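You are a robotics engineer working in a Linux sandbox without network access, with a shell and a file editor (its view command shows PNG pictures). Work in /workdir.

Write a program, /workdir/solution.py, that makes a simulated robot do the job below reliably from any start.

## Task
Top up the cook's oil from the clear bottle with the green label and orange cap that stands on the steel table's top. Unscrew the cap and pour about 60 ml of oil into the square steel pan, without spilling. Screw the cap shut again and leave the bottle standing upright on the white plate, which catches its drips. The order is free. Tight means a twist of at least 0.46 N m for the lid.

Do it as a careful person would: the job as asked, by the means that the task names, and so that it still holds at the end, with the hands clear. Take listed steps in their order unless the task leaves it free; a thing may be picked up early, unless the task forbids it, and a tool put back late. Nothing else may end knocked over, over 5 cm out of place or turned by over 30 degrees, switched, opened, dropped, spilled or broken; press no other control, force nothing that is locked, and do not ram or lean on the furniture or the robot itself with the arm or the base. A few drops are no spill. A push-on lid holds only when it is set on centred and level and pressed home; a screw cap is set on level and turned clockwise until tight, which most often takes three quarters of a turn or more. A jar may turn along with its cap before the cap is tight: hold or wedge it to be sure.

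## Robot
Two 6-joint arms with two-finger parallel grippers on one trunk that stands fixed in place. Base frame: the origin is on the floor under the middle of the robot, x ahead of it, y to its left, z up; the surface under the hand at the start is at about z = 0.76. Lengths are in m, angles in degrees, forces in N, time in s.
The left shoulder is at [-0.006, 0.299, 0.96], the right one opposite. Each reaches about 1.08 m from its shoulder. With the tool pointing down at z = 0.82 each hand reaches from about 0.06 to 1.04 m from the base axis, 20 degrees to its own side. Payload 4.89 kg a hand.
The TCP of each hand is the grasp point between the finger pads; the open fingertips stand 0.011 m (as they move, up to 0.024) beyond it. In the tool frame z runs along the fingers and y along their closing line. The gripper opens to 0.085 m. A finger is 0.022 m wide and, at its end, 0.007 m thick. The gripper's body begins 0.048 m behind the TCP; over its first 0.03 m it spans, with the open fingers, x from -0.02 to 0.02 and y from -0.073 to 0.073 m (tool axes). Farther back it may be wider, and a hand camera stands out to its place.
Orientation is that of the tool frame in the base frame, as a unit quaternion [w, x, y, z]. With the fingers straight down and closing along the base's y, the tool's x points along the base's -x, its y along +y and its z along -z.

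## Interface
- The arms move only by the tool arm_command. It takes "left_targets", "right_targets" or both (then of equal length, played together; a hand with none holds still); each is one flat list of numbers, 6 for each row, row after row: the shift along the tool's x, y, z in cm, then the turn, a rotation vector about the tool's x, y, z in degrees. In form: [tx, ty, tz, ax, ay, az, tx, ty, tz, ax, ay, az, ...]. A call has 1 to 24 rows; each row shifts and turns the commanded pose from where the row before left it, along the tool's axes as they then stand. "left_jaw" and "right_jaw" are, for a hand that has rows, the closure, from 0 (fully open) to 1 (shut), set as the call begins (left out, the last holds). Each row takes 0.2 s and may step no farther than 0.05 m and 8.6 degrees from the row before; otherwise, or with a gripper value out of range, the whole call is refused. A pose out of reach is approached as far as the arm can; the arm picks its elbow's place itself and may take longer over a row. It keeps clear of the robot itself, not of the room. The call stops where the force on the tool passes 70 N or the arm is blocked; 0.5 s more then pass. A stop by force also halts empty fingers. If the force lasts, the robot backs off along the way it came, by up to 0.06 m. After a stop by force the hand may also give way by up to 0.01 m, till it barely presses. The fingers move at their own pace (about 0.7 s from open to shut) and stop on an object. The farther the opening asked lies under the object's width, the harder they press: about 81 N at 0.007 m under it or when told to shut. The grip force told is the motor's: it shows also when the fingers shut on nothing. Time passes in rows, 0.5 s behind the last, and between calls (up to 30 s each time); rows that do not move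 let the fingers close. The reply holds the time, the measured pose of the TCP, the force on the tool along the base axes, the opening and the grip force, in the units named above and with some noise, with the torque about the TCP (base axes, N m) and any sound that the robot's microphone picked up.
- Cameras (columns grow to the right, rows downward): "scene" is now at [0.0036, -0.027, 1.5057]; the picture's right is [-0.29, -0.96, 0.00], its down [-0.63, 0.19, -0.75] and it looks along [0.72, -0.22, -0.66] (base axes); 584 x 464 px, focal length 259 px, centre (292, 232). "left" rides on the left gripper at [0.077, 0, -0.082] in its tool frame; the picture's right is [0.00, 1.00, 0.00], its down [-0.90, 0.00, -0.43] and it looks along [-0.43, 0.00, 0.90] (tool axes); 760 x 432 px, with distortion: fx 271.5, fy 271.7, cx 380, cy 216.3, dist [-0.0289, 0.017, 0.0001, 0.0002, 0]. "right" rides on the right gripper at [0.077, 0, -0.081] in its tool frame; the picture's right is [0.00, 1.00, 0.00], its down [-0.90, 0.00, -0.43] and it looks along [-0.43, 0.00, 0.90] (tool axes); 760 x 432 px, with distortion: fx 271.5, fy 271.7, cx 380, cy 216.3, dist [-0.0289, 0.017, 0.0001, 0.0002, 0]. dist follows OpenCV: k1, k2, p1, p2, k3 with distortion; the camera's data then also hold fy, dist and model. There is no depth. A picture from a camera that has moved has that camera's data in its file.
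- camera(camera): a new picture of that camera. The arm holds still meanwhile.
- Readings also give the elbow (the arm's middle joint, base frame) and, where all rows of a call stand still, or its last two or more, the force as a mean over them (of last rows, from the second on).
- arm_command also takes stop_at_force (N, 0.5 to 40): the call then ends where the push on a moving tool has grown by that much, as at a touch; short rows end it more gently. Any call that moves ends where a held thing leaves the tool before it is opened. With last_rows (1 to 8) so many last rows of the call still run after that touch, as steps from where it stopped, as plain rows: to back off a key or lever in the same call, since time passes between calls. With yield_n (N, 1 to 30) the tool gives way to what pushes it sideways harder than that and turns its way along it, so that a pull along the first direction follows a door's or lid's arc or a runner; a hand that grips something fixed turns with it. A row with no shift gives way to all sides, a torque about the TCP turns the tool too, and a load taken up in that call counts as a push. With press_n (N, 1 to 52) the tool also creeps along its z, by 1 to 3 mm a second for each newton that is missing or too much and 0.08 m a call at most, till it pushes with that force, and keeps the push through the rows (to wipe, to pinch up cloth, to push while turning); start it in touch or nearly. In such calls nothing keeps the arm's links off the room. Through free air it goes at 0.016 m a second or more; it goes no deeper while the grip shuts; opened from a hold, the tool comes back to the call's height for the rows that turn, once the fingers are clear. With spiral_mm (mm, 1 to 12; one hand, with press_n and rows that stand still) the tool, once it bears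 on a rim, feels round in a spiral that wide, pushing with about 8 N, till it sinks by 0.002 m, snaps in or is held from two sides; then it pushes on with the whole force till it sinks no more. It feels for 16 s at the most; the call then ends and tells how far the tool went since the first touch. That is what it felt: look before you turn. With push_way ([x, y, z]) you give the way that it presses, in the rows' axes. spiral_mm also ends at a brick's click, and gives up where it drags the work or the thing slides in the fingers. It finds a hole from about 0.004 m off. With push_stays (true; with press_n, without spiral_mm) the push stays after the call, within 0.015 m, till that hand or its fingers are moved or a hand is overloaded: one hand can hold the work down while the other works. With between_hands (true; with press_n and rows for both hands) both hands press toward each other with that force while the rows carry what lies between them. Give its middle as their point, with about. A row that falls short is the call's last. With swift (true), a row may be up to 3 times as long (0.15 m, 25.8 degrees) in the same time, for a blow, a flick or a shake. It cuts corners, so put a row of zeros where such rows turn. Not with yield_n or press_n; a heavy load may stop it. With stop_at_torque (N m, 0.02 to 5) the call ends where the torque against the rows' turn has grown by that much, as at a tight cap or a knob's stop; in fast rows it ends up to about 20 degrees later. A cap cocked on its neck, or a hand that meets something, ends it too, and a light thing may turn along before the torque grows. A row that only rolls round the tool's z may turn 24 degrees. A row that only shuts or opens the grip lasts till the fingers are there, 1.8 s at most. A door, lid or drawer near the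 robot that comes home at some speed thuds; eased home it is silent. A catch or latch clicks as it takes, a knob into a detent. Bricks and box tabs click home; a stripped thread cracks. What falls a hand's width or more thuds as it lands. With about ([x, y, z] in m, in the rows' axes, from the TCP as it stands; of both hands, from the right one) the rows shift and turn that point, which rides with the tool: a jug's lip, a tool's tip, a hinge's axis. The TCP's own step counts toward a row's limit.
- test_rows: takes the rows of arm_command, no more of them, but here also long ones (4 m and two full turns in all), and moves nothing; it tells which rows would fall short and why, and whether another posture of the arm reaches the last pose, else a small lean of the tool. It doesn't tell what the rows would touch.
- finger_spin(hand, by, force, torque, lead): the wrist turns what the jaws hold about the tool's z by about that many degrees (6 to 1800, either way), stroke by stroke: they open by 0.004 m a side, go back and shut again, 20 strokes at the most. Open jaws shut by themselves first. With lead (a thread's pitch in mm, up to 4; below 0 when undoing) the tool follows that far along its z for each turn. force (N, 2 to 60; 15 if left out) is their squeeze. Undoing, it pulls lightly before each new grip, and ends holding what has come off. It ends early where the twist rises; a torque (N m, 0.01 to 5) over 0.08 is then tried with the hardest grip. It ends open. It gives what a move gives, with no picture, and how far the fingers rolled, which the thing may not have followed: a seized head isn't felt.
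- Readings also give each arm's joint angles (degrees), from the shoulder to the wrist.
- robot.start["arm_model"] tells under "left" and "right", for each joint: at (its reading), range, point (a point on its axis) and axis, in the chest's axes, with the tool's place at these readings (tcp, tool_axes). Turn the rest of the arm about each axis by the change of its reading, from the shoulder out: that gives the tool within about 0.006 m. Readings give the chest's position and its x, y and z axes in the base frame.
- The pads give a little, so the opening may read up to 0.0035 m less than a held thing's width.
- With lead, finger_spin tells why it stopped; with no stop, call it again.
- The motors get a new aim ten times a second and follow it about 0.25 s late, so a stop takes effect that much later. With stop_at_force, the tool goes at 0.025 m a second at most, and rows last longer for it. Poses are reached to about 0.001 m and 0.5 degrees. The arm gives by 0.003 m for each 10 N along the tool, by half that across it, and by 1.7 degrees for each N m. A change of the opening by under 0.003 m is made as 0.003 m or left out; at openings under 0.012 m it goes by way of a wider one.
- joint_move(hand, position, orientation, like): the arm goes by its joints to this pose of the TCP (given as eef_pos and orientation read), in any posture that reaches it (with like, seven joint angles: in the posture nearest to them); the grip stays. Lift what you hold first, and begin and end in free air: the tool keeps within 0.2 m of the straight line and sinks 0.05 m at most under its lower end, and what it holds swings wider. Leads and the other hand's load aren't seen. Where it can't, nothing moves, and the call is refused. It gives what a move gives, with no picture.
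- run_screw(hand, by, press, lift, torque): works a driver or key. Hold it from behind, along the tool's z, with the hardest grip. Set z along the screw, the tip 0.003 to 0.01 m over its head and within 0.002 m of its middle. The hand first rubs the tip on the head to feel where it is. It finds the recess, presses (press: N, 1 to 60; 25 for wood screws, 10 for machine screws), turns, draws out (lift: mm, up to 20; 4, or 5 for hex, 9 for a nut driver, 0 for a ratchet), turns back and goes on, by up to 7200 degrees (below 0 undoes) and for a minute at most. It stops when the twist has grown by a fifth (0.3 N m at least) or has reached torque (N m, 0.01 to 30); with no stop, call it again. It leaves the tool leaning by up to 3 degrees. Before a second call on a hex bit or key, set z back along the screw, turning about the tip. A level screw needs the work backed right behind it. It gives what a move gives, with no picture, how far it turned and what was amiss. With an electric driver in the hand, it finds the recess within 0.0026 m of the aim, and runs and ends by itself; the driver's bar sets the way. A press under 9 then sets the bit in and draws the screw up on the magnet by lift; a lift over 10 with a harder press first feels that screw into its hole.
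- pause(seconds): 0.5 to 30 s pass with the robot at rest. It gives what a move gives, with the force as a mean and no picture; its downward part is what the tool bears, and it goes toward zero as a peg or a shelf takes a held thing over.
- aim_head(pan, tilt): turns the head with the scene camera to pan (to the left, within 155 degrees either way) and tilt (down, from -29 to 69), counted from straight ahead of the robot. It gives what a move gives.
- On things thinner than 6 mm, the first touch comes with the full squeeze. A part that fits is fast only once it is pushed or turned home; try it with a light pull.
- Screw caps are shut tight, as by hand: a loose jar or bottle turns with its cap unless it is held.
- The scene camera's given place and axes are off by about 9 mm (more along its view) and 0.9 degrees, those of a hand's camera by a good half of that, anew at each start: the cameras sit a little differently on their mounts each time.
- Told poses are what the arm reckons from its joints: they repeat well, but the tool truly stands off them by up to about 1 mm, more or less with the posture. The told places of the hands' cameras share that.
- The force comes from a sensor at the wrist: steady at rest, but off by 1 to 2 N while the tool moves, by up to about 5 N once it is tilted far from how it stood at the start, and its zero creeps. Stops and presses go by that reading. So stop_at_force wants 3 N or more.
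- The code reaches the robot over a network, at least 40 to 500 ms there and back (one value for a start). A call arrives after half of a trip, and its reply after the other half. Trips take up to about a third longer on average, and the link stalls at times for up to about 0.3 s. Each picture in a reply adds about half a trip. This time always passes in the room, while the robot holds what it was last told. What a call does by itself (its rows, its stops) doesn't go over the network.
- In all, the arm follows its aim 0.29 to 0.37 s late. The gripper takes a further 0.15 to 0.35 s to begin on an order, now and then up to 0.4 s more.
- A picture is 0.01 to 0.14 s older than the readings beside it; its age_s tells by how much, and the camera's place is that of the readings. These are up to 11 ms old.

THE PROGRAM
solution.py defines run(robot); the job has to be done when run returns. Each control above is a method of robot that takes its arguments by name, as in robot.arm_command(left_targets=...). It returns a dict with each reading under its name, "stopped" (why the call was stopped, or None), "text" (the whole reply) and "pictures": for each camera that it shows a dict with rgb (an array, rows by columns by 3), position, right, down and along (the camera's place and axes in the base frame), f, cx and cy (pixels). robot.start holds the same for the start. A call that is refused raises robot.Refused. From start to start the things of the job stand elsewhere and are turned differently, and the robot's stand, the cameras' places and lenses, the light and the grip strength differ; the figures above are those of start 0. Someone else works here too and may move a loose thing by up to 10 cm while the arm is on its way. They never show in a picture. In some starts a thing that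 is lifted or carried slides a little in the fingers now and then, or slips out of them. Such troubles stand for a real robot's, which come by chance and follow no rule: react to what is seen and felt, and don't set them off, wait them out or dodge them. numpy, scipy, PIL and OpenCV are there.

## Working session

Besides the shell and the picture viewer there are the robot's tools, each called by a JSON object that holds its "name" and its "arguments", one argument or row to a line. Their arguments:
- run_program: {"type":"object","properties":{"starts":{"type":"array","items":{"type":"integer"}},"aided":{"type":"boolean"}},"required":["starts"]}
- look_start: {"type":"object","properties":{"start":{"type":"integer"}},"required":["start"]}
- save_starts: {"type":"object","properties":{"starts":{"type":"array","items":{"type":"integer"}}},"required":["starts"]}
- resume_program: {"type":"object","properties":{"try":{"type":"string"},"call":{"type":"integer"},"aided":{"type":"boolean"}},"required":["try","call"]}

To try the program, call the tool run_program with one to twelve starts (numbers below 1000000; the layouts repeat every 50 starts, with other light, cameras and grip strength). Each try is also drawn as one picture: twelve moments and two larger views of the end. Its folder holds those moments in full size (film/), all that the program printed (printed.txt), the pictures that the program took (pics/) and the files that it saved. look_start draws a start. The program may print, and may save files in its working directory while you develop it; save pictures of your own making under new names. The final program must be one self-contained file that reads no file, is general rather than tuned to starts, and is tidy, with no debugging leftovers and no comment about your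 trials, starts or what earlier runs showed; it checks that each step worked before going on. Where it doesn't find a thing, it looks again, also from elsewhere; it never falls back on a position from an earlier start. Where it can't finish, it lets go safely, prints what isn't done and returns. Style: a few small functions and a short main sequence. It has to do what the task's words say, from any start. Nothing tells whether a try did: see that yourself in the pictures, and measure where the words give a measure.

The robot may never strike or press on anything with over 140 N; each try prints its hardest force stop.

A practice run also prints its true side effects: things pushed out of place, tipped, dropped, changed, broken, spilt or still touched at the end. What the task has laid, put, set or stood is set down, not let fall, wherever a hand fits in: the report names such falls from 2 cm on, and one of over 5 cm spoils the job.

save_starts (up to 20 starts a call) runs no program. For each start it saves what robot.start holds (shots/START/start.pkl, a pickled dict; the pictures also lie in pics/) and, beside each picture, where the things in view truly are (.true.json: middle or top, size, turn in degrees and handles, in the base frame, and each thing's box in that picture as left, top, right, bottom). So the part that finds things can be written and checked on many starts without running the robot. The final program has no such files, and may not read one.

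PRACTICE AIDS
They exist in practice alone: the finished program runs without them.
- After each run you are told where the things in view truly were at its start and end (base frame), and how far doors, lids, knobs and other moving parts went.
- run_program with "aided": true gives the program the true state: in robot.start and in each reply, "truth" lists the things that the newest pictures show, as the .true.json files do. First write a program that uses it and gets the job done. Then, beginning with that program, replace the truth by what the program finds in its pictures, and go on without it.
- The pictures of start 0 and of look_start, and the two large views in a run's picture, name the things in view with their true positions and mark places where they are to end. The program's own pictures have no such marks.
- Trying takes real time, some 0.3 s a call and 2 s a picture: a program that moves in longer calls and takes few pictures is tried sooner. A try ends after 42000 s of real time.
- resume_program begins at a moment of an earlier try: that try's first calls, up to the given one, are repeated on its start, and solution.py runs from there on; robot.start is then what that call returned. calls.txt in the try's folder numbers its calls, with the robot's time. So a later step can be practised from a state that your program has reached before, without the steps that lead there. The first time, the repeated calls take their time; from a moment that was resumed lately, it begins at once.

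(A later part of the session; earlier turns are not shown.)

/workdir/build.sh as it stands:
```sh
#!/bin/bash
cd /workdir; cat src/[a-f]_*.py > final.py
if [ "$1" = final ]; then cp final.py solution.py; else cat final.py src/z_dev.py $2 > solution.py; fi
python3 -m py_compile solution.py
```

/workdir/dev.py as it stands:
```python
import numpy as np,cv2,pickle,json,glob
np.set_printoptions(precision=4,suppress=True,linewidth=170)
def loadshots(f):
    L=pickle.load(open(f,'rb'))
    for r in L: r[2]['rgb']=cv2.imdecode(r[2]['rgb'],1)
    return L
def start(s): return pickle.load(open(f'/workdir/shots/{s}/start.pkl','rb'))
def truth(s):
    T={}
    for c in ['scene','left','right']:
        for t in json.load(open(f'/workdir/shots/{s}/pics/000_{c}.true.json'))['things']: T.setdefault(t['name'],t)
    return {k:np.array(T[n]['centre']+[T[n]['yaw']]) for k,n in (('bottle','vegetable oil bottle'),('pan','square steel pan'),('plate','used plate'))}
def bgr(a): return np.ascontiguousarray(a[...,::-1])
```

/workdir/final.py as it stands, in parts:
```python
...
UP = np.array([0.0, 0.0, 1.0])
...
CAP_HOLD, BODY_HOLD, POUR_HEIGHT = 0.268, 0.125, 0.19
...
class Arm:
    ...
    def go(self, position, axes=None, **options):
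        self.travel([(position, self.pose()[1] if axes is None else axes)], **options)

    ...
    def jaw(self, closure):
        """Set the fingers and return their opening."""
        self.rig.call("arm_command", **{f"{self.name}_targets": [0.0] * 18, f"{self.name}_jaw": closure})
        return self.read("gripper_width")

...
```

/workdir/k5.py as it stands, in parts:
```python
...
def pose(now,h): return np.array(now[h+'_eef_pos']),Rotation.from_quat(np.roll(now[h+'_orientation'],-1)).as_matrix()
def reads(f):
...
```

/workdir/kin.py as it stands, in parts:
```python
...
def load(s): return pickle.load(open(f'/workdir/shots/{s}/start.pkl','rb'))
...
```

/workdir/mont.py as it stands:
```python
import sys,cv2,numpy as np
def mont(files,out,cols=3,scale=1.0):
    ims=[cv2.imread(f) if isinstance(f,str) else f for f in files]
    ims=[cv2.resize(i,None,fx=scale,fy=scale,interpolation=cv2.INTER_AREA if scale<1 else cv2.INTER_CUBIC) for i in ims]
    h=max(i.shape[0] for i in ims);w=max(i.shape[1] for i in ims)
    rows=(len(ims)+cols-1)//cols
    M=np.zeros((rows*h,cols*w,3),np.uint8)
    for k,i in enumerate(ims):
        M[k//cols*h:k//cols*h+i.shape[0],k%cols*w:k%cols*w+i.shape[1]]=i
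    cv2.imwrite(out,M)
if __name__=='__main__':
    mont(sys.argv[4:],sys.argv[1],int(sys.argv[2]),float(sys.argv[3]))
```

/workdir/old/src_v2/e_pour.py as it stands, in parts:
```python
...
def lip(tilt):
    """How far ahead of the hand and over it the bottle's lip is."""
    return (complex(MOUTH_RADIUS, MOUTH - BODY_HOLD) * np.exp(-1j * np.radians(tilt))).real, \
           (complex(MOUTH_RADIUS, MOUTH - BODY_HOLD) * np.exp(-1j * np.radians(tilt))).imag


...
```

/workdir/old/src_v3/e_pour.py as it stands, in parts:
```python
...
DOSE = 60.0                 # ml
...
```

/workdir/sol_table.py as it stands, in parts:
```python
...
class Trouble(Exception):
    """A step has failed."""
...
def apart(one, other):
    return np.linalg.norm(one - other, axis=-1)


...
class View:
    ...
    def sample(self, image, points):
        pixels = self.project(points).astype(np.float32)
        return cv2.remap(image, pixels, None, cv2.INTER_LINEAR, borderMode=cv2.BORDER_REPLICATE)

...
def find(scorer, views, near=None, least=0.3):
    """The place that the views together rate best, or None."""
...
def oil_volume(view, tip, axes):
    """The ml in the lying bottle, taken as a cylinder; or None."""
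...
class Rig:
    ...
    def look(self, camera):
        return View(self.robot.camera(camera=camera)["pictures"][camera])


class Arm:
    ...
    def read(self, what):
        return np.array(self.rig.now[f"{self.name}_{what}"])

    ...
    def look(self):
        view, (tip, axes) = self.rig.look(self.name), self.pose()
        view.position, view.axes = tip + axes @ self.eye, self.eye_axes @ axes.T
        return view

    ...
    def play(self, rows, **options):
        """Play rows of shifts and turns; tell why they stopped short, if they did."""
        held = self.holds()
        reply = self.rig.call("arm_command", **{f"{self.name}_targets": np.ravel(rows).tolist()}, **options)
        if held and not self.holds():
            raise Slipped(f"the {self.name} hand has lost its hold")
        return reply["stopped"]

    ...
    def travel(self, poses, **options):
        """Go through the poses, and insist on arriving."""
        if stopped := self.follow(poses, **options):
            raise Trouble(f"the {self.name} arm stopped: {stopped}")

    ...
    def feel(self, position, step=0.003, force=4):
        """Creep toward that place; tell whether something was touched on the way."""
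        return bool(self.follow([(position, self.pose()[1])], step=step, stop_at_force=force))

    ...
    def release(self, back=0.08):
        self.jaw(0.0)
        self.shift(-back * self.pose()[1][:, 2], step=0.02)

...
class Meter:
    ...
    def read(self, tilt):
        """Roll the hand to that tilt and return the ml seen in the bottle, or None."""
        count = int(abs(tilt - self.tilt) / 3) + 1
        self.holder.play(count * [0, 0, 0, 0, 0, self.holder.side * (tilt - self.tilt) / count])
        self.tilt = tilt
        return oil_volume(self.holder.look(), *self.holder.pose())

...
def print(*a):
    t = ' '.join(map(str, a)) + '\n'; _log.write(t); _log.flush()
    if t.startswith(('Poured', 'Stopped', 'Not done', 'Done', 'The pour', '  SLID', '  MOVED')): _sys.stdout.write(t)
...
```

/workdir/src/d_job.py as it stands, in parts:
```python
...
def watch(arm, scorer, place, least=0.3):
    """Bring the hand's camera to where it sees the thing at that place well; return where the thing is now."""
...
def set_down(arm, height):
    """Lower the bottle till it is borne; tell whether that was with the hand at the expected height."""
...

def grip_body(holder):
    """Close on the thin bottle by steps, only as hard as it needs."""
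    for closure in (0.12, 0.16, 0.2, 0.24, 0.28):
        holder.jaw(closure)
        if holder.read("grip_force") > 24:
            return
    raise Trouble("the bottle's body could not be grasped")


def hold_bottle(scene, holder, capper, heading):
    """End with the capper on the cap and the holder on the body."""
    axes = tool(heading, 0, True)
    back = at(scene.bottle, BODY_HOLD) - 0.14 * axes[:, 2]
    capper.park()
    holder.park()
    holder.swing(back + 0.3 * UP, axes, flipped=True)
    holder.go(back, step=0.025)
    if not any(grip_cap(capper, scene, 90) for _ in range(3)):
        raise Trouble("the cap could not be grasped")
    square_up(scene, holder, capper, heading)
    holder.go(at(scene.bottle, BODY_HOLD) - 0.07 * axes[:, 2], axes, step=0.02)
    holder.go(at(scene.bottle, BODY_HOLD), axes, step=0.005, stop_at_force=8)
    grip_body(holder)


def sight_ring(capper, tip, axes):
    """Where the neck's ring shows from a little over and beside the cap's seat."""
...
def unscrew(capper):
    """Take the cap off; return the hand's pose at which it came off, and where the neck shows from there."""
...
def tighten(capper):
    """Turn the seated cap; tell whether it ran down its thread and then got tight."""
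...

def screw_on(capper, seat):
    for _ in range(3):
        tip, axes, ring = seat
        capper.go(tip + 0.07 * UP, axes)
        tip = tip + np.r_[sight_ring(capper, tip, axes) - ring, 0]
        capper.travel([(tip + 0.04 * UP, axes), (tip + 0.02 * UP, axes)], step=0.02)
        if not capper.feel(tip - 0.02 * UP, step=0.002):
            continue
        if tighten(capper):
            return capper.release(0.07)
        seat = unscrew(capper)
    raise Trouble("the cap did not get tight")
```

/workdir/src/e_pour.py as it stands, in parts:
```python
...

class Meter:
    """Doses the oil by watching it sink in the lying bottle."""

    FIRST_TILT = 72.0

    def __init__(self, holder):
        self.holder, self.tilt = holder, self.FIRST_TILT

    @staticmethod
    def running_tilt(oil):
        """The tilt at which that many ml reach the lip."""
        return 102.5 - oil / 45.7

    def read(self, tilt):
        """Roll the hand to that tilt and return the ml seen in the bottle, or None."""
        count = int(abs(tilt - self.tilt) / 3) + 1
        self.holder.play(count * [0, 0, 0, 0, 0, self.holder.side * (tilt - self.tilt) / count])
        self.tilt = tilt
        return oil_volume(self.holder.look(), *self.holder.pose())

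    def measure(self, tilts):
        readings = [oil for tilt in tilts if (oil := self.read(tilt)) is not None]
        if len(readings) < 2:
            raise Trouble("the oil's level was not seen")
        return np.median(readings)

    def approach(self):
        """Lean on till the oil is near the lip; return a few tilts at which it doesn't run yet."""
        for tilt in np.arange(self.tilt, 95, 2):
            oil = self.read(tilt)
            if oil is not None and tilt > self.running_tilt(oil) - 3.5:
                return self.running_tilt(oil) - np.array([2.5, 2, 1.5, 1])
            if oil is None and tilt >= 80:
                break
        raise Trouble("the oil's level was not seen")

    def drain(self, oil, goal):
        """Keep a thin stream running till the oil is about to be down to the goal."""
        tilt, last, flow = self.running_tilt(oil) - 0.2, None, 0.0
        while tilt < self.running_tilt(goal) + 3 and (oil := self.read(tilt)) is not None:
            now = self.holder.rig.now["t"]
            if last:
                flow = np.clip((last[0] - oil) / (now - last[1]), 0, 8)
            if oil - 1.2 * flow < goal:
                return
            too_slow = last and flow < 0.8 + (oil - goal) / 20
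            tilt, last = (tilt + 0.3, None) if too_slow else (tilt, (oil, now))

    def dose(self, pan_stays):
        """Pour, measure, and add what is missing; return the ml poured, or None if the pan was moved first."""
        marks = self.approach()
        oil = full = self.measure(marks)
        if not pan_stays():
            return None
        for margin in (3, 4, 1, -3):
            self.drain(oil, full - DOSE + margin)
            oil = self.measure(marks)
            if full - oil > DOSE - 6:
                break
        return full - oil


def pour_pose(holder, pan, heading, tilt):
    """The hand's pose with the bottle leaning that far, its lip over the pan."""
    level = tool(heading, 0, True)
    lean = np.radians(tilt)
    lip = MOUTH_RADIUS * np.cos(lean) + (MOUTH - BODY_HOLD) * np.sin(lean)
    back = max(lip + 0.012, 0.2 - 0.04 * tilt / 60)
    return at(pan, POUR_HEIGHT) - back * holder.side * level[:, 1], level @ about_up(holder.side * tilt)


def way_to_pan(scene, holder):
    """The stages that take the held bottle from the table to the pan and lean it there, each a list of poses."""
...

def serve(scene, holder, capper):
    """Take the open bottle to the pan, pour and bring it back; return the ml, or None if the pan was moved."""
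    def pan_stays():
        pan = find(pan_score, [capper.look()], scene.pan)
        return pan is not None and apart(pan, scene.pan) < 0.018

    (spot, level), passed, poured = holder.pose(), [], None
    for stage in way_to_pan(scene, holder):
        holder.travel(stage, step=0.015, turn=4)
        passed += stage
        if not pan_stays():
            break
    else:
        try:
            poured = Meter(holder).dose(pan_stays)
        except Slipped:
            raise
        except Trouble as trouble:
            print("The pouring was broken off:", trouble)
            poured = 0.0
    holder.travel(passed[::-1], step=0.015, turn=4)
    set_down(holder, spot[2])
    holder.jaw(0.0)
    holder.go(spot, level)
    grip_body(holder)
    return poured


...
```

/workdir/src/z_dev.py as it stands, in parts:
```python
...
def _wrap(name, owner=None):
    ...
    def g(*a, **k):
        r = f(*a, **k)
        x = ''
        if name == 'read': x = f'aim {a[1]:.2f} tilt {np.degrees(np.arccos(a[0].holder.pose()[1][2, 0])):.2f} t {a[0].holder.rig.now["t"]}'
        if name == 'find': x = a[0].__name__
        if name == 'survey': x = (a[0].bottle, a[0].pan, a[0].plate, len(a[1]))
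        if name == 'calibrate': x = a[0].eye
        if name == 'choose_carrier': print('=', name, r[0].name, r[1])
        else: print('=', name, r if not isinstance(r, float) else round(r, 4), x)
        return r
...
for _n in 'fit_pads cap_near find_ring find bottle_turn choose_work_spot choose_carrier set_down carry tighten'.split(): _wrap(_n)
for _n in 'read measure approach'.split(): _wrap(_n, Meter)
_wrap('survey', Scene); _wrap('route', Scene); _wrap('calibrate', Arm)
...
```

View /workdir/v/m.png

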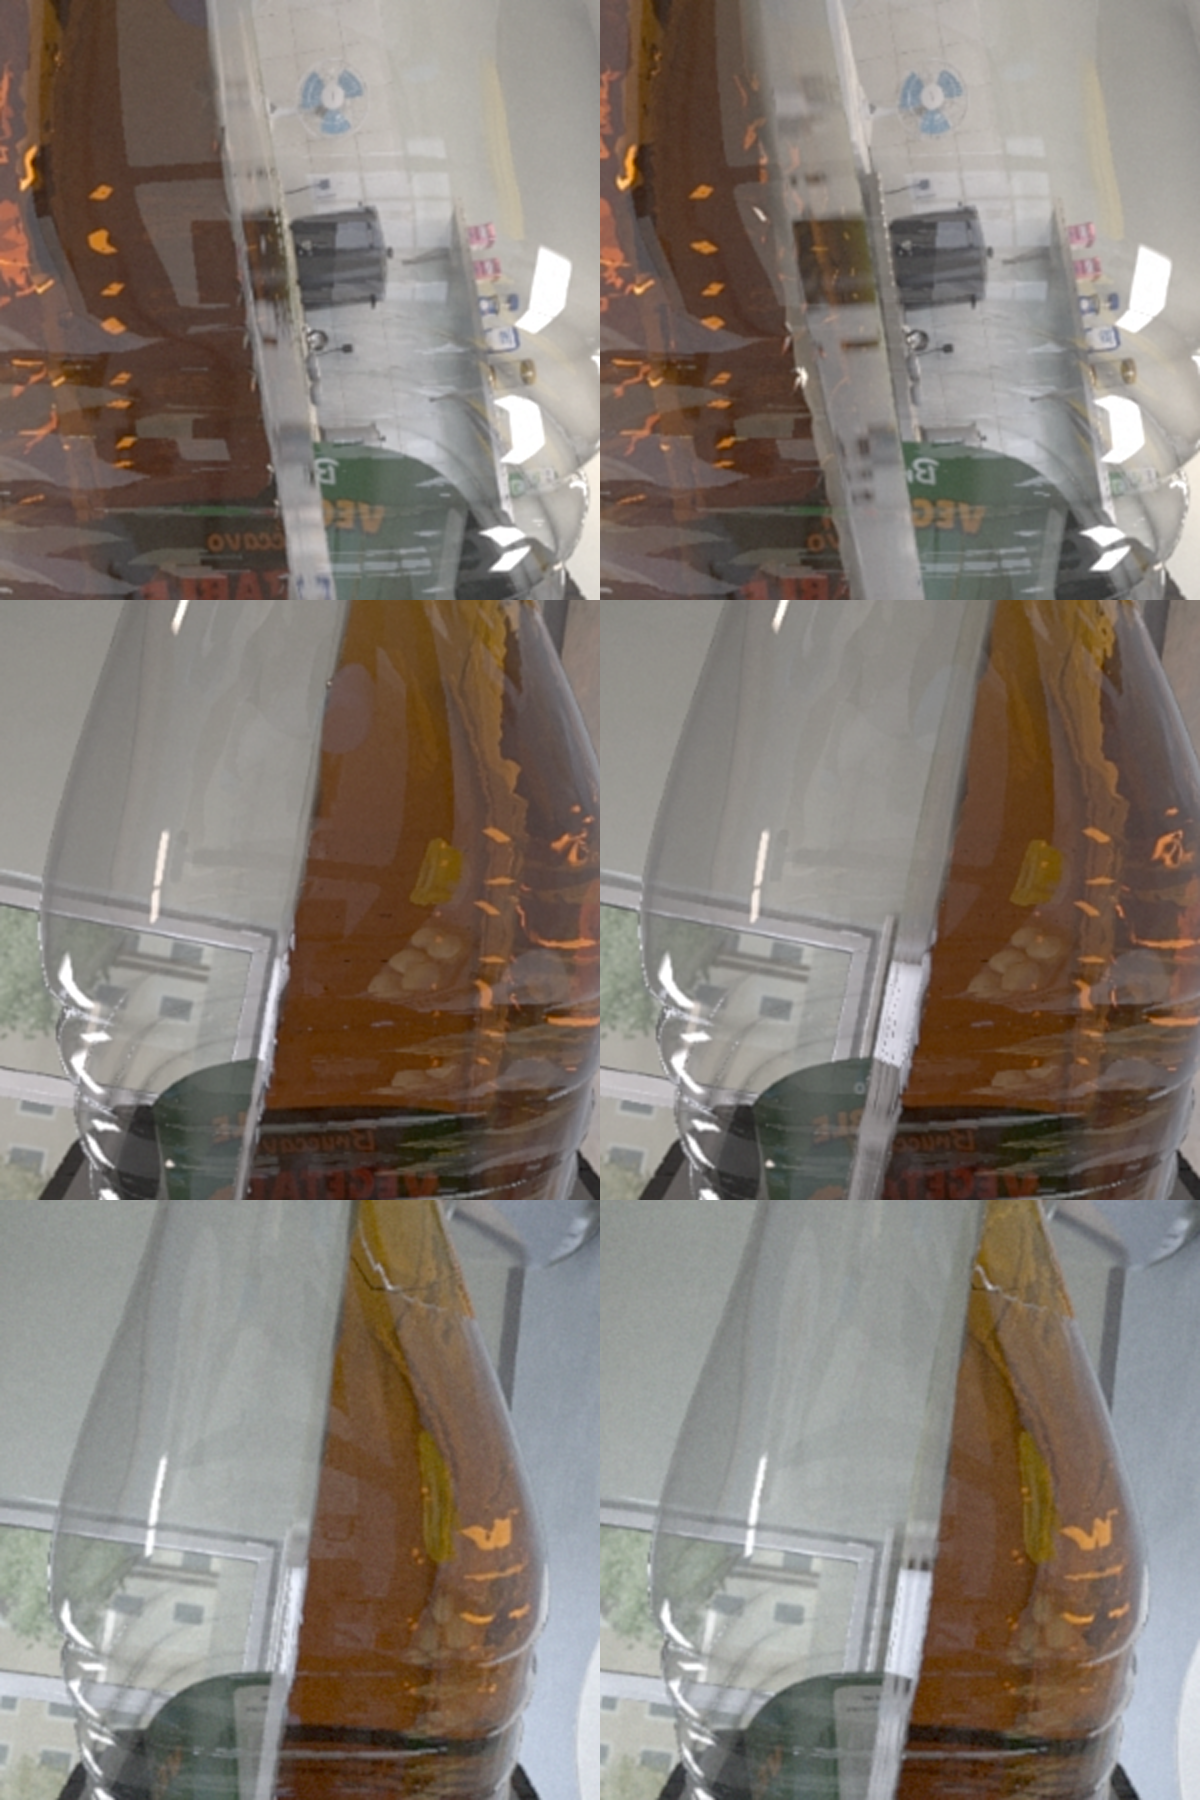

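```bash
cd /workdir; cat > k7.py <<'E'
from k5 import *
TRUE={50:54,51:57,53:53,58:61,64:58,65:54,66:47,67:70,68:61,69:60}
D={}
for s in TRUE:
    R=reads(f'r14/{s}')
    M=[r for r in R if r[0]=='measure']
    dr=[r for r in R if r[0]=='drain']
    D[s]=([ (v,t,a) for k,v,t,a,x in M[:4]],[(v,t,a) for k,v,t,a,x in M[-4:]],[(v,t,a) for k,v,t,a,x in R if k=='approach'],[(v,t,a) for k,v,t,a,x in dr])
import pickle
def strip(view,tip,axes,lo=0.105,hi=0.235):
    height,lev=np.meshgrid(np.arange(lo,hi,0.001),np.arange(-0.02,0.028,0.00005),indexing='ij')
    across=(lev-(height-BODY_HOLD)*axes[2,0]+0.038*axes[2,2])/axes[2,1]
    half=np.interp(height,[0.19,0.2,0.24],[0.038,0.0355,0.016]); depth=np.maximum(half**3.2-np.abs(across)**3.2,0)**(1/3.2)
    return view.sample(view.rgb.astype(np.float32),tip+np.dstack([height-BODY_HOLD,across,-depth])@axes.T)
out={s:[[(strip(*x),x[2],oil_volume(*x)) for x in g] for g in D[s][:3]] for s in D}
pickle.dump(out,open('data/strips.pkl','wb'))
E
python3 k7.py; cat > k8.py <<'E'
import pickle,numpy as np,cv2
np.set_printoptions(precision=1,suppress=True,linewidth=170)
TRUE={50:54,51:57,53:53,58:61,64:58,65:54,66:47,67:70,68:61,69:60}
S=pickle.load(open('data/strips.pkl','rb'))
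H=np.arange(0.105,0.235,0.001); L=np.arange(-0.02,0.028,0.00005)
def vol(level,axes):
    radius, stations = 0.0425, np.linspace(-0.13, 0.12, 50)
    depth = np.clip((level - stations * axes[2, 0]) / radius, -1, 1)
    return 1e6 * np.ptp(stations) * radius ** 2 * np.mean(np.arccos(-depth) + depth * np.sqrt(1 - depth ** 2))
def amber(st):
    red,green,blue=cv2.split(st)
    return np.clip((red - green) / (red + green + 10), 0, 1) + np.clip((red - blue) / (red + blue + 10), 0, 1) / 2
def rows(st,w):
    a=cv2.blur(amber(st),(w,3)); step=a[:,:-w]-a[:,w:]
    c=step[35:95].mean(0).argmax(); lo=max(c-30,0)
    k=step[:,lo:c+30].argmax(1)+lo
    return L[k+w//2],step[np.arange(len(k)),k]
if __name__=='__main__':
  for w in (10,20):
    E={s:[[(rows(st,w),ax) for st,ax,_ in g] for g in S[s][:2]] for s in S}
    for lo,hi in ((0.105,0.125),(0.125,0.145),(0.145,0.165),(0.165,0.185),(0.185,0.205),(0.205,0.225),(0.142,0.2),(0.13,0.18),(0.12,0.2),(0.13,0.22),(0.11,0.22)):
        m=(H>=lo)&(H<hi); err=[];sc=[]
        for s in S:
            V=[np.array([vol(np.median(r[0][m]),ax) for r,ax in g]) for g in E[s]]
            err.append(np.mean(V[0])-np.mean(V[1])-TRUE[s]); sc+= [V[0].std(ddof=1),V[1].std(ddof=1)]
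        print(w,lo,hi,np.array(err),'mean %.1f sd %.1f scatter %.1f'%(np.mean(err),np.std(err),np.sqrt(np.mean(np.square(sc)))))
E
python3 k8.py
```

```text
10 0.105 0.125 [-14.2  -4.9  37.5  -2.8   5.1   8.1  29.3   1.1  -3.8  16.3] mean 7.2 sd 15.4 scatter 8.6
10 0.125 0.145 [ 9.8  1.8  7.4 16.5  6.9  6.   7.9  3.9  0.6 -0.9] mean 6.0 sd 4.8 scatter 5.1
10 0.145 0.165 [ 2.8  2.2  7.7 12.8  4.   8.6  8.1 -1.8  0.7  1.4] mean 4.7 sd 4.2 scatter 3.7
10 0.165 0.185 [ 2.2 -0.3  8.6  8.8 -0.3  1.1  8.2 -1.4  1.9  4. ] mean 3.3 sd 3.7 scatter 5.7
10 0.185 0.205 [-3.3 13.3  3.7  3.5 -2.8  6.2 22.7 -6.7 -0.1  6.1] mean 4.3 sd 8.2 scatter 7.0
10 0.205 0.225 [ 0.1  1.1  0.1 16.4  0.1 -0.2  5.3 -9.4 -0.1  4.2] mean 1.7 sd 6.1 scatter 8.2
10 0.142 0.2 [ 2.2  3.6  9.1 11.6  1.5  4.1 11.6 -1.5  1.5  1.8] mean 4.5 sd 4.3 scatter 4.4
10 0.13 0.18 [ 3.   0.8  7.6 12.   4.1  7.8  8.6  0.1  0.2  0.8] mean 4.5 sd 4.0 scatter 4.0
10 0.12 0.2 [ 5.1  3.6  9.1 12.1  3.4  8.3 10.1  0.1  0.3  1.3] mean 5.4 sd 4.1 scatter 4.2
10 0.13 0.22 [ 3.8  2.7  6.7 11.8  1.7  6.1 10.8 -1.7  1.6  1.7] mean 4.5 sd 4.1 scatter 4.7
10 0.11 0.22 [ 2.2  2.3 11.5 11.2  3.8  8.9 13.  -0.9  1.5  1.9] mean 5.6 sd 4.8 scatter 4.6
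20 0.105 0.125 [-13.   11.5  39.2  -1.5   3.1  -6.    1.5   0.3   0.5  10.9] mean 4.7 sd 13.4 scatter 8.6
20 0.125 0.145 [ 6.3  0.8  8.1 16.3  7.3  4.3  6.2  5.4  0.9 -0.1] mean 5.6 sd 4.5 scatter 4.2
20 0.145 0.165 [ 3.2  2.2  8.1 12.1  4.7  9.   8.5 -1.9  0.3  2.3] mean 4.8 sd 4.2 scatter 3.8
20 0.165 0.185 [ 1.9 -0.7  9.2  8.9 -0.6  0.4  7.4 -1.4  0.9  4.7] mean 3.1 sd 3.9 scatter 5.9
20 0.185 0.205 [-3.2 16.4 13.6  3.5 -2.5  0.4 29.  -5.3  0.2  1. ] mean 5.3 sd 10.4 scatter 6.1
20 0.205 0.225 [-0.2 -0.5  1.9 15.8  1.2  3.   1.5 -9.1 -1.1  4.3] mean 1.7 sd 5.8 scatter 8.4
20 0.142 0.2 [ 1.9  3.7 11.4 11.1  1.7  1.8 11.9 -2.2  0.4  1.8] mean 4.4 sd 4.9 scatter 4.4
20 0.13 0.18 [ 3.4  1.3  8.5 11.7  3.7  7.8  8.7  0.5 -0.2  1.3] mean 4.7 sd 3.9 scatter 3.9
20 0.12 0.2 [ 4.5  3.9 11.3 11.5  3.5  4.5 10.1 -0.6 -0.7  1.3] mean 4.9 sd 4.3 scatter 4.0
20 0.13 0.22 [ 2.7  1.9 10.2 12.1  1.8  3.7 11.1 -1.3  0.8  1.8] mean 4.5 sd 4.6 scatter 4.3
20 0.11 0.22 [ 2.2  2.6 14.3 11.6  3.5  4.8  8.8 -1.6 -0.1  2.1] mean 4.8 sd 4.9 scatter 4.2
```

```bash
cd /workdir; grep -l "pause" *.py old/* -r 2>/dev/null | head; grep -h -i "mean" runs/00[1-9]_start*/printed.txt 2>/dev/null | cut -c1-170 | head -40; for s in 50 51 53 58 64 65 66 67 68 69; do echo $s $(grep -E "^= measure" data/r14/$s.txt | awk '{printf "%.0f ", $3}') $(grep -m1 "read<approach" data/r14/$s.txt | awk '{print $4}') $(grep -E "^= read" data/r14/$s.txt | awk '{for(i=1;i<=NF;i++) if($i=="tilt") print $(i+1)}' | sort -n | tail -3); done
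```

```text
e1.py
e5.py
flowfit.py
lib0.py
old/final_v3.py
old/src_v1/c_arm.py
old/src_v2/c_arm.py
old/src_v3/c_arm.py
left_mean force: [-0.17, 0.06, 0.07]
right_mean force: [0.21, 1.05, -4.68]
50 1034 982 978 r 80.94 80.94 80.94
51 791 745 736 r 85.50 86.04 86.04
53 826 787 778 779 770 r 85.85 85.85 85.99
58 1053 982 l 80.82 80.82 81.18
64 847 785 r 85.08 85.08 85.08
65 1074 1016 r 79.89 80.61 80.61
66 910 854 r 83.75 83.75 83.75
67 1018 950 r 81.02 81.02 81.78
68 896 835 l 83.84 83.84 83.84
69 798 744 736 r 85.77 85.80 85.80
```

```bash
cd /workdir; cat e5.py | head -50; echo ----; cat flowfit.py; echo ----; grep -n -B3 -A12 pause old/src_v3/c_arm.py; grep -n "weigh" -r old/src_v3 | head -20; cat x_flow.py
```

```text
def run(robot):
    x=X(robot)
    pc,Rc=x.pose('left'); pw,Rw=x.pose('right')
    x.jaw('right',0.26,3)
    x.move('left',pc+[0,0,0.03],step=0.005,show=False)
    x.move('left',pc+[0,0,0.10],down(-45),show=False)
    x.move('left',[0.5,0.1,1.2],down(-45),show=False)
    R0=side(20)
    U=np.array([0.70,-0.2,0.925])
    x.move('right',pw+[0,0,0.06],step=0.02); x.move('right',U,R0,step=0.02); weigh(x,'right',2); x.cam('right')
    x.move('right',U,R0@rodr([0,0,1],-np.radians(76)),turn=4); weigh(x,'right',2)
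    t=76; tot=0
    while t<86:
        x.do('arm_command',right_targets=[0,0,0,0,0,-0.5]); t+=0.5
        L=[]
        for i in range(4):
            r=x.do('pause',seconds=0.5); L.append((r['t'],r['right_mean force'][2]))
        x.cam('right')
        print(t,round(np.degrees(np.arccos(x.pose('right')[1][2,0])),2),L)
        tot+=max(0,L[-1][1]-L[0][1]-0.02)
        if tot>0.25: break
    for i in range(12):
        r=x.do('pause',seconds=1); print((r['t'],r['right_mean force'][2]),end=' ')
    print(); x.cam('right')
    x.move('right',U,R0,turn=6); weigh(x,'right',2); x.cam('right')
    x.move('right',pw+[0,0,0.02],Rw,step=0.02);  x.move('right',pw-[0,0,0.01],step=0.005,stop_at_force=8); x.cam('right'); tr(x.lastcam)
    x.move('left',pc+[0,0,0.10],down(-45),show=False); x.move('left',pc+[0,0,0.02],Rc); x.cam('left'); tr(x.lastcam)
    x.move('left',pc-[0,0,0.015],step=0.003,stop_at_force=4); x.cam('left'); tr(x.lastcam)
    r=x.do('finger_spin',show='left',hand='left',by=720,force=30,torque=0.7,lead=3); extra(r); x.show('right')
    x.cam('left'); tr(x.lastcam)
----
import pickle,re,numpy as np
from scipy.optimize import least_squares
np.set_printoptions(precision=3,suppress=True,linewidth=170)
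def load11(s):
    R=pickle.load(open(f'data/r11/rec{s}.pkl','rb')); K=[];F=[];g=0;prev=50
    for k,t,th,v,_ in R:
        if k=='to':
            rows=int(abs(th-prev)/(2 if th>prev and abs(th-prev)<7.5 and th>77 else 3 if th>prev else 4))+1
            K+=[(t-0.17-0.2*rows,prev),(t-0.17,th)]; prev=th; g+=1
        if k=='force': F.append((t-0.35,v/0.00903,g))
    return np.array(K),np.array(F)
def load10(s):
    h=0 if s in (5,8) else 1; K=[];F=[];g=0;prev=50;pend=None
    for l in open(f'data/r10/{s}.txt'):
        m=re.match(r'  #\d+ ([\d.]+) arm . meter',l)
        if m: pend=float(m[1]); g+=1
        m=re.match(r'  #\d+ ([\d.]+) pause weigh<meter\S* (\[.*?\]) (\[.*?\])',l)
        if m: F.append((float(m[1])-0.35,-eval(m[2+h])[2]/0.00903,g))
        m=re.match(r'gauge tilt ([\d.]+)',l)
        if m and pend:
            th=float(m[1])
            if th<prev-8: pend=last+1.1
            rows=int(abs(th-prev)/(3 if th>prev+1.6 else 8))+1; K+=[(pend-0.17-0.2*rows,prev),(pend-0.17,th)]; prev=th; pend=None
        m=re.match(r'  #\d+ ([\d.]+) pause',l)
        if m and not pend: last=float(m[1])+0.2
    return np.array(K),np.array(F)
D=[(*load11(s),v) for s,v in ((5,204),(10,255),(3,285))]+[(*load10(s),v) for s,v in ((0,66),(1,68),(3,73),(5,56),(8,83))]
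def sim(K,th0,c,k,p,c2=0):
    T=np.arange(K[0,0],K[-1,0]+1,0.1); TH=np.interp(T,K[:,0],K[:,1]); out=np.zeros(len(T)); P=0
    G=c*(TH-th0)+c2*((TH-84)**2-(th0-84)**2)
    for i,g in enumerate(G):
        E=g-P
        if E>0: P+=0.1*k*(E/50)**p
        out[i]=P
    return T,out
def fres(K,F,T,P):
    m=np.interp(F[:,0],T,P)+F[:,1]; r=[]
    for g in np.unique(F[:,2]):
        i=np.flatnonzero(F[:,2]==g)
        if len(i)<2: continue
        t=F[i,0]-F[i[0],0]; C=1.3**2*np.minimum.outer(t,t)+1.6**2*np.eye(len(t)); Dm=np.diff(np.eye(len(t)),axis=0)
        r+=list(np.linalg.solve(np.linalg.cholesky(Dm@C@Dm.T),Dm@m[i]))
    return np.array(r)
if __name__=='__main__':
    def res(x):
        r=[]
        for (K,F,v),th0 in zip(D,x[4:]):
            T,P=sim(K,th0,*x[:4]); r+=list(fres(K,F,T,P))+[(P[-1]-v)/1.5]
        return r
    f=least_squares(res,[44,8,2,0,81,80.5,84,80,80,84,81.5,80],loss='soft_l1',f_scale=2); print(f.x,np.std(f.fun),len(f.fun))
    print('sd',np.sqrt(np.diag(np.linalg.inv(f.jac.T@f.jac))))
    for (K,F,v),th0 in zip(D,f.x[4:]):
        g=least_squares(lambda t:fres(K,F,*sim(K,t[0],*f.x[:4])),[th0],loss='soft_l1',f_scale=2); print(v,sim(K,g.x[0],*f.x[:4])[1][-1].round(1),np.std(g.fun).round(2),(44/np.sqrt(g.jac.T@g.jac)).round(1))
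----
122-
123-    def weigh(self, seconds=0.5):
124-        """The downward force on the hand."""
125:        self.rig.call("pause", seconds=seconds)
126-        return -self.read("mean force")[2]
127-
128-    def park(self):
129-        """Up and out of the other arm's way, fingers down."""
130-        here = self.pose()[0]
131-        place = np.array([0.45, 0.3 * self.side, TABLE + 0.5])
132-        if here[2] < TABLE + 0.4:
133-            self.move(here + (TABLE + 0.42 - here[2]) * UP + 0.04 * np.r_[self.base - here[:2], 0])
134-        if self.read("joint angles")[5] < 0:
135-            self.swing(place, tool(0), flipped=False)
136-        else:
137-            self.go(place, tool(0))
old/src_v3/d_job.py:155:    print("weight", arm.weigh(), "lift", lift, arm.name, pitch)
old/src_v3/c_arm.py:123:    def weigh(self, seconds=0.5):
old/src_v3/b_see.py:127:def kernel(points, weights):
old/src_v3/b_see.py:128:    """A filter that takes the weighted mean of the map at these offsets."""
old/src_v3/b_see.py:131:    np.add.at(image, tuple(np.round(points / CELL).astype(int).T + half), weights / len(points))
old/src_v3/e_pour.py:44:        count, total = (np.convolve(np.histogram(above, levels, weights=w)[0], np.ones(20), "same")
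old/src_v3/e_pour.py:65:    """Doses the oil by watching it sink in the bottle; the bottle's weight is the safeguard."""
old/src_v3/e_pour.py:69:        self.tilt = self.weight = None
old/src_v3/e_pour.py:75:        self.tilt, self.weight = tilt, self.holder.weigh()
old/src_v3/e_pour.py:82:        marks, weights = [], []
old/src_v3/e_pour.py:85:            weights.append(self.weight)
old/src_v3/e_pour.py:86:            self.lightest = np.median(weights[:5]) - 1.0
old/src_v3/e_pour.py:87:            if self.weight < self.lightest:
old/src_v3/e_pour.py:98:        while tilt < 92 and self.weight > self.lightest:
old/src_v3/e_pour.py:104:                print(f"   to go {oil - goal:.1f} flow {flow:.1f} felt {(self.lightest + 1 - self.weight) / 0.009:.0f}")
def dev_pan(pan, spot, holder): return spot[:2]
def meter(holder, pose):
    rec = []
    def T(): return np.degrees(np.arccos(holder.pose()[1][2, 0]))
    def note(k, v=0): rec.append((k, holder.rig.now['t'], T(), v, len(_shots) - 1))
    def gauge():
        level = oil_level(holder.look(), *holder.pose()); note('level', level); return level
    def go(t, **k): note('from'); holder.go(*pose(t), **k); note('to', t)
    holder.travel([pose(45), pose(50)], step=0.01, turn=4)
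    for t in (50, 58, 66, 66):
        go(t, turn=3); holder.weigh(1.5); level = gauge()
    volume = oil_volume(level, holder.pose()[1])
    tilt = 77.5 + (900 - volume) / 50
    for step, hold in ((0, 8), (1, 8), (1, 8), (1, 20), (0, 20), (1.5, 20), (2.5, 4), (0, 4), (0, 12), (0.7, 12)):
        tilt += step
        go(tilt - 6, turn=3); go(tilt, turn=2)
        for k in range(hold):
            note('force', holder.weigh())
            if k in (0, 2, 5, 11, 19): gauge()
        go(66, turn=4); holder.weigh(1.5); gauge()
    _pk.dump(rec, open('rec.pkl', 'wb'))
    holder.travel([pose(45), pose(0)], step=0.01, turn=4)
    raise Trouble('done')
```

```bash
cd /workdir; python3 flowfit.py; cat > k9.py <<'E'
import re,glob,numpy as np
lag={}
for f in glob.glob('data/r1[34]/*.txt'):
    R=[(float(a),float(b)) for a,b in re.findall(r'aim ([\d.]+) tilt ([\d.]+)',open(f).read())]
    big=[(a-b) for (p,_),(a,b) in zip(R,R[1:]) if a-p>1.1]
    print(f,np.round(big,2))
E
python3 k9.py
```

```text
[46.934  0.526  3.743 -0.291 80.303 79.786 82.863 78.414 79.121 82.424 79.479 78.576] 1.0398692378846102 383
sd [1.588 0.724 0.883 0.282 0.374 0.36  0.42  0.393 0.391 0.405 0.389 0.392]
204 214.2 0.8 [[9.4]]
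255 250.2 0.79 [[9.1]]
285 285.2 1.24 [[9.9]]
66 56.3 1.11 [[14.1]]
68 83.1 1.6 [[11.3]]
73 48.7 1.18 [[9.1]]
56 29.2 1.13 [[9.2]]
83 65.7 1.02 [[9.4]]
data/r14/69.txt [ 0.21 -0.14 -0.04  0.19  0.    0.25]
data/r14/50.txt [ 0.01 -0.02 -0.18 -0.14]
data/r14/68.txt [ 0.11  0.03  0.27 -0.09]
data/r14/64.txt [-0.18  0.21 -0.02 -0.27 -0.13]
data/r14/53.txt [0.53 0.5  0.42 0.41 0.44 0.57 0.43 0.09]
data/r14/51.txt [ 0.24  0.19  0.05  0.    0.25 -0.04]
data/r14/65.txt [0.32 0.12]
data/r14/58.txt [ 0.2   0.18 -0.03]
data/r14/67.txt [-0.01  0.23  0.29]
data/r14/66.txt [0.32 0.1  0.11 0.14]
data/r13/4.txt [ 0.01  0.21  0.09  0.04 -0.07]
data/r13/12.txt [-0.1  -0.34 -0.21]
data/r13/5.txt [0.09 0.23 0.05]/workdir/flowfit.py:33: RuntimeWarning: overflow encountered in scalar power
  if E>0: P+=0.1*k*(E/50)**p
/workdir/flowfit.py:42: RuntimeWarning: invalid value encountered in matmul
  r+=list(np.linalg.solve(np.linalg.cholesky(Dm@C@Dm.T),Dm@m[i]))
```

```bash
cd /workdir; cat > k10.py <<'E'
import numpy as np
rng=np.random.default_rng(0)
def sim(f,g,first,stop,floor,N=4000):
    out=[];n=[]
    for _ in range(N):
        G=first+rng.normal(0,14); P=0; b=rng.normal(0,1.8)
        for k in range(12):
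            P+=f*max(G+rng.normal(0,5.5)-P,0)
            R=60-(P+b+rng.normal(0,1.8))
            if R<stop: break
            G+=max(g*R,floor)
        out.append(P);n.append(k+1)
    out=np.array(out); return f'{out.mean():.1f}±{out.std():.1f} >10:{np.mean(abs(out-60)>10)*100:.1f}% n {np.mean(n):.1f}/{max(n)}'
for g,first,stop,floor in ((0.7,25,4,0),(0.5,25,4,0),(0.5,25,4,4),(0.35,25,4,3),(0.35,30,4,3),(0.5,20,5,0)):
    print(g,first,stop,floor,[sim(f,g,first,stop,floor) for f in (0.35,0.5,0.7,0.95)])
E
python3 k10.py
```

```text
0.7 25 4 0 ['63.3±4.8 >10:9.2% n 4.0/5', '63.2±4.9 >10:9.0% n 3.5/5', '62.2±4.8 >10:6.2% n 3.2/5', '62.0±5.1 >10:7.5% n 3.2/7']
0.5 25 4 0 ['61.3±4.1 >10:1.9% n 4.7/7', '61.0±4.0 >10:1.5% n 4.2/7', '60.5±4.1 >10:1.8% n 4.0/9', '60.7±4.6 >10:3.9% n 4.1/8']
0.5 25 4 4 ['61.4±4.1 >10:2.1% n 4.7/7', '61.2±4.1 >10:1.9% n 4.2/7', '60.8±4.2 >10:2.2% n 4.0/7', '60.9±4.7 >10:4.3% n 4.0/8']
0.35 25 4 3 ['59.9±3.6 >10:0.4% n 5.7/9', '59.6±3.6 >10:0.7% n 5.3/9', '59.5±3.8 >10:0.9% n 5.2/9', '59.9±4.3 >10:2.3% n 5.3/12']
0.35 30 4 3 ['59.9±3.6 >10:0.4% n 5.4/9', '59.7±3.6 >10:0.4% n 5.0/9', '59.8±4.0 >10:1.3% n 4.8/10', '60.0±4.4 >10:2.6% n 4.8/11']
0.5 20 5 0 ['60.5±4.1 >10:1.2% n 4.8/7', '60.2±4.1 >10:1.4% n 4.3/7', '59.8±4.2 >10:1.9% n 4.1/7', '60.0±4.8 >10:4.2% n 4.1/8']
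```

```bash
cd /workdir; for f in data/r13/*.txt data/r14/*.txt; do echo $f $(grep "jaw<grip_body" $f | sed 's/.* w //' | awk '{printf "%s/%s%s ", $1,$2,($3=="stopped"?"!":"")}') cap $(grep -m1 "jaw<grip_cap" $f | sed 's/.* w //'); done; cat runs/017_start64/log.txt | cut -c1-110 | head -40
```

```text
data/r13/12.txt 0.0764/7.9! 0.0735/15.3 0.0716/28.3 0.076/6.3! 0.0728/16.9 0.0709/29.8 cap 0.0365 71.9
data/r13/4.txt 0.0759/5.9 0.0731/14.6 0.0711/24.8 0.0759/4.5 0.0728/13.9 0.0711/23.1 0.0689/37.5 cap 0.036 78.8
data/r13/5.txt 0.0756/8.1! 0.0736/16.7 0.072/26.9 0.0776/12.3! 0.0736/17.0 0.072/26.3 cap 0.0364 61.3
data/r14/50.txt 0.0749/9.0 0.0756/9.9! 0.0709/30.9 0.0752/6.7 0.0727/16.7 0.0709/30.3 cap 0.036 74.2
data/r14/51.txt 0.0765/6.6 0.0736/15.0 0.072/23.9 0.0704/39.2 0.0749/9.0 0.0733/14.1 0.071/24.5 cap 0.0355 60.8
data/r14/53.txt 0.0749/12.5 0.0733/18.1 0.0717/29.7 0.0762/6.7 0.0733/15.3 0.071/26.7 cap 0.0358 66.6
data/r14/58.txt 0.0744/10.3 0.0691/46.4 0.0751/7.3 0.0727/14.4 0.0708/25.7 cap 0.0364 65.3
data/r14/64.txt 0.0736/11.1 0.0729/15.0 0.0704/26.5 0.0747/7.2 0.0752/3.7! 0.0708/19.6! 0.0699/11.6! 0.0637/28.9 cap 0.0361 70.5
data/r14/65.txt 0.076/6.4 0.0729/14.9 0.0712/23.1 0.0695/37.4 0.076/4.2 0.0729/12.7 0.0712/22.3 0.0693/35.8 cap 0.0359 69.9
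data/r14/66.txt 0.0764/6.7 0.074/15.1 0.072/24.8 0.0764/4.5 0.0736/13.8 0.0716/24.8 cap 0.036 63.1
data/r14/67.txt 0.076/6.8 0.0736/13.0 0.0712/27.0 0.0756/6.1 0.0736/13.1 0.0712/27.2 cap 0.036 76.7
data/r14/68.txt 0.076/6.9 0.0732/15.3 0.0712/26.5 0.076/5.2 0.0732/14.7 0.0712/25.7 cap 0.036 66.5
data/r14/69.txt 0.0765/7.0 0.0735/16.3 0.0715/25.6 0.076/6.6 0.0732/15.7 0.0715/26.5 cap 0.036 78.1
0 [ 0.   1.8 -0.7] 2.7 | 0.2 2.3s 0.0704 26.0  || 0.0704 25.7 
1 [-0.6 -0.3  0.7] -0.5 | 0.23 3.0s 0.0688 30.9  || 0.0688 31.4 
2 [ 0.1 -1.9  0.5] 0.2 | 0.2 3.0s 0.0704 18.4  || 0.0704 19.0 
3 [-0.5  1.2 -0.4] -0.3 | 0.23 2.8s 0.0688 30.6  || 0.0688 30.7 
4 [-1.1 -0.4 -0.6] -1.4 | 0.23 2.2s 0.0683 30.7  || 0.0683 30.4 
5 [ 0.8 -0.9 -0. ] 2.9 | 0.2 2.0s 0.0699 20.1  || 0.0699 20.4 
6 [1.4 0.9 0.1] -1.3 | 0.23 2.8s 0.0688 30.8  || 0.0688 30.0 
7 [-1.   1.9  0. ] -2.3 | 0.2 2.8s 0.0699 17.6  || 0.0699 17.8 
8 [0.4 1.1 0.2] 2.5 | 0.2 2.2s 0.0715 17.2 LEFT || 0.0715 6.6 
9 [-1.4  0.1 -0.1] -2.6 | 0.23 2.1s 0.0676 18.8  || 0.0676 18.9 
10 [0.4 1.4 0.2] -1.4 | 0.2 2.3s 0.0688 13.0  || 0.0688 13.6 
11 [1. 0. 0.] 1.5 | 0.23 2.6s 0.0676 18.9  || 0.0676 18.4 
12 [-1.1  1.3  0.4] 1.7 | 0.23 2.8s 0.0676 18.9  || 0.0676 18.9 
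13 [-0.9  1.2 -0.6] -2.5 | 0.2 2.2s 0.0713 19.8 LEFT || 0.0697 10.2 
14 [1.1 1.4 0.8] -0.2 | 0.23 2.8s 0.0676 18.9  || 0.0676 19.3 
15 [-0.7 -2.   0.3] 1.3 | 0.2 2.5s 0.0715 6.5 LEFT || 0.0715 6.2 
16 [ 1.  -0.9 -0.6] 0.8 | 0.2 2.0s 0.0715 6.1 LEFT || 0.0725 11.2 
17 [ 0.9  1.9 -0.7] -0.1 | 0.23 2.8s 0.0676 19.6  || 0.0676 19.2 
18 [ 1.2 -0.3  0.2] -2.9 | 0.2 2.3s 0.0713 18.3 LEFT || 0.0715 6.3 
19 [0.5 1.7 0.7] 2.3 | 0.23 2.8s 0.0676 18.4  || 0.0676 18.3 
20 [ 0.5 -1.   0.5] -1.7 | 0.23 2.8s 0.0676 19.0  || 0.0672 18.7 
21 [ 1.  -1.7  0.7] -2.0 | 0.2 2.1s 0.0676 18.1  || 0.0676 18.1 
22 [-0.4 -0.7  0.4] -1.9 | 0.23 2.8s 0.0672 18.2  || 0.0672 18.7 
23 [-0.3 -2.  -0.5] -0.5 | 0.2 2.5s 0.0715 5.3 LEFT || 0.0713 6.3 
24 [-1.2  0.5 -0.2] 1.4 | 0.2 2.3s 0.0715 5.9 LEFT || 0.0725 1.8 
25 [ 0.5 -0.3  0.7] 0.8 | 0.23 3.0s 0.0676 18.4  || 0.0676 18.4 
26 [ 0.9 -0.6  0.1] -1.8 | 0.2 2.1s 0.0729 1.0 LEFT || 0.0697 9.7 
27 [ 1.5 -1.  -0.5] -2.6 | 0.23 2.8s 0.0676 18.3  || 0.0676 19.2 
28 [-0.7  1.1  0.4] -2.2 | 0.23 2.8s 0.0672 17.8  || 0.0672 17.7 
29 [-0.4 -0.3  0.3] -0.3 | 0.2 2.0s 0.0725 1.0 LEFT || 0.0715 15.8 
30 [0.3 1.4 0.5] -0.8 | 0.23 2.8s 0.0676 18.4  || 0.0676 18.2 
31 [-0.2 -0.5 -0.8] -1.8 | 0.2 2.4s 0.0715 6.1 LEFT || 0.0729 4.3 
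32 [-0.6 -0.7 -0.4] 0.5 | 0.2 2.3s 0.0713 6.4 LEFT || 0.0715 5.5 
33 [1.4 1.1 0.6] 1.6 | 0.23 2.3s 0.0672 18.7  || 0.0672 19.2 
34 [0.3 1.7 0.4] 0.0 | 0.2 2.7s 0.0708 19.2 LEFT || 0.0697 9.8 
35 [-1.3 -0.  -0.6] -2.2 | 0.23 2.7s 0.0672 18.1  || 0.0672 18.3 
36 [ 0.   1.1 -0.4] 1.6 | 0.23 2.3s 0.0676 18.5  || 0.0676 18.1 
37 [ 0.1 -1.4  0.9] -0.6 | 0.2 2.3s 0.0713 6.4 LEFT || 0.0713 6.1 
38 [-0.6  1.4 -0.8] 1.4 | 0.23 2.3s 0.0757 0.2 LEFT || 0.0672 12.2 
39 [-0.9 -0.4 -0.5] 2.0 | 0.2 1.9s 0.0692 6.0  || 0.0692 5.5 
```

```bash
cd /workdir; cp -r src old/src_v4; python3 - <<'E'
import re
p='src/d_job.py'; s=open(p).read()
old=s[s.index('def grip_body'):s.index('def hold_bottle')]
s=s.replace(old,'''def grip_body(holder):
    """Close on the thin bottle in one go, firmly but far from crushing it."""
    for closure in (0.21, 0.22, 0.23, 0.24):
        holder.jaw(closure)
        if holder.read("grip_force") > 18 and not holder.rig.now["stopped"]:
            return
        holder.jaw(0.0)
    raise Trouble("the bottle's body could not be grasped")


''')
old=s[s.index('def screw_on'):]
s=s.replace(old,'''def screw_on(holder, capper, seat):
    """Set the cap on the neck and shut it; a bottle that has come to lean in the fingers is stood straight first."""
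    for _ in range(3):
        tip, axes, ring = seat
        capper.go(tip + 0.07 * UP, axes)
        if apart(sight_ring(capper, tip, axes), ring) > 0.005:
            holder.jaw(0.0)
            grip_body(holder)
        tip = tip + np.r_[sight_ring(capper, tip, axes) - ring, 0]
        capper.travel([(tip + 0.04 * UP, axes), (tip + 0.02 * UP, axes)], step=0.02)
        if not capper.feel(tip - 0.02 * UP, step=0.002):
            continue
        if tighten(capper):
            return capper.release(0.07)
        seat = unscrew(capper)
    raise Trouble("the cap did not get tight")
''')
open(p,'w').write(s)

p='src/e_pour.py'; s=open(p).read()
old=s[s.index('class Meter'):s.index('def pour_pose')]
s=s.replace(old,'''class Meter:
    """Doses the oil in short dips, measuring between them what is left in the lying bottle."""

    FIRST_TILT, ML_PER_DEGREE = 72.0, 45.7

    def __init__(self, holder):
        self.holder, self.tilt, self.full, self.poured = holder, self.FIRST_TILT, None, 0.0

    def done(self):
        return self.poured > DOSE - 4

    def running_tilt(self, oil):
        """The tilt at which that many ml reach the lip."""
        return 102.5 - oil / self.ML_PER_DEGREE

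    def roll(self, tilt, rests=0):
        count = int(abs(tilt - self.tilt) / 3) + 1
        self.holder.play(count * [0, 0, 0, 0, 0, self.holder.side * (tilt - self.tilt) / count] + rests * 6 * [0])
        self.tilt = tilt

    def read(self, tilt):
        """The ml seen in the bottle at that tilt, or None."""
        self.roll(tilt)
        return oil_volume(self.holder.look(), *self.holder.pose())

    def approach(self):
        """Lean on till the oil is near the lip; return roughly how much there is."""
        for tilt in np.arange(self.FIRST_TILT, 95, 2):
            oil = self.read(tilt)
            if oil is not None and tilt > self.running_tilt(oil) - 3.5:
                return oil
            if oil is None and tilt >= 80:
                break
        raise Trouble("the oil's level was not seen")

    def measure(self, most):
        """Update the ml poured, from tilts at which that many don't run yet."""
        readings = [self.read(self.running_tilt(most) - short) for short in np.linspace(1.2, 4.5, 8)]
        readings = sorted(oil for oil in readings if oil is not None)
        if len(readings) < 4:
            raise Trouble("the oil's level was not seen")
        oil = np.mean(readings[1:-1])
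        self.full = self.full or oil
        self.poured = self.full - oil

    def dose(self, pan_stays):
        """Dip a little deeper each time, till the dose is out or the pan is moved."""
        self.tilt = self.FIRST_TILT
        self.measure(self.approach())
        tilt, steepest = self.running_tilt(self.full - DOSE) + np.array([-0.8, 1.2])
        while not self.done() and tilt < steepest and pan_stays():
            self.roll(tilt, rests=7)
            self.measure(self.full - self.poured)
            tilt += max(0.4 * (DOSE - self.poured), 3) / self.ML_PER_DEGREE


''')
old=s[s.index('def serve'):]
s=s.replace(old,'''def serve(scene, meter, capper):
    """Take the open bottle to the pan, pour for as long as the pan stays there, and bring the bottle back."""
    def pan_stays():
        pan = find(pan_score, [capper.look()], scene.pan)
        return pan is not None and apart(pan, scene.pan) < 0.018

    holder, passed = meter.holder, []
    height = holder.pose()[0][2]
    for stage in way_to_pan(scene, holder):
        holder.travel(stage, step=0.015, turn=4)
        passed += stage
        if not pan_stays():
            break
    else:
        try:
            meter.dose(pan_stays)
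        except Slipped:
            raise
        except Trouble as trouble:
            print("The pouring was broken off:", trouble)
    holder.travel(passed[::-1], step=0.015, turn=4)
    set_down(holder, height)


def pour(scene, holder, capper):
    """Pour while the capper watches the pan; return the ml poured."""
    meter = Meter(holder)
    for _ in range(4):
        scene.pan = watch(capper, pan_score, scene.pan)
        serve(scene, meter, capper)
        if meter.done():
            break
    return meter.poured
''')
open(p,'w').write(s)
p='src/f_main.py'; s=open(p).read(); s=s.replace('screw_on(capper, seat)','screw_on(holder, capper, seat)'); open(p,'w').write(s)
p='src/z_dev.py'; s=open(p).read()
s=s.replace("        if name == 'find': x","        if name == 'measure': x = f'full {a[0].full:.1f} poured {a[0].poured:.1f}'\n        if name == 'roll': x = f'aim {a[1]:.2f} dip {np.degrees(np.arccos(a[0].holder.pose()[1][2, 0])):.2f}'\n        if name == 'roll' and not k: return r\n        if name == 'find': x").replace("'read measure approach'","'read measure approach roll'")
open(p,'w').write(s)
E
cat > x_table.py <<'E'
_pp, _serve = pour_pose, serve
def serve(scene, meter, capper):
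    global _spot
    _spot = meter.holder.pose()[0][:2]
    return _serve(scene, meter, capper)
def pour_pose(holder, pan, heading, tilt): return _pp(holder, _spot, heading, tilt)
E
./build.sh dev x_table.py
```

```text
(no output)
```

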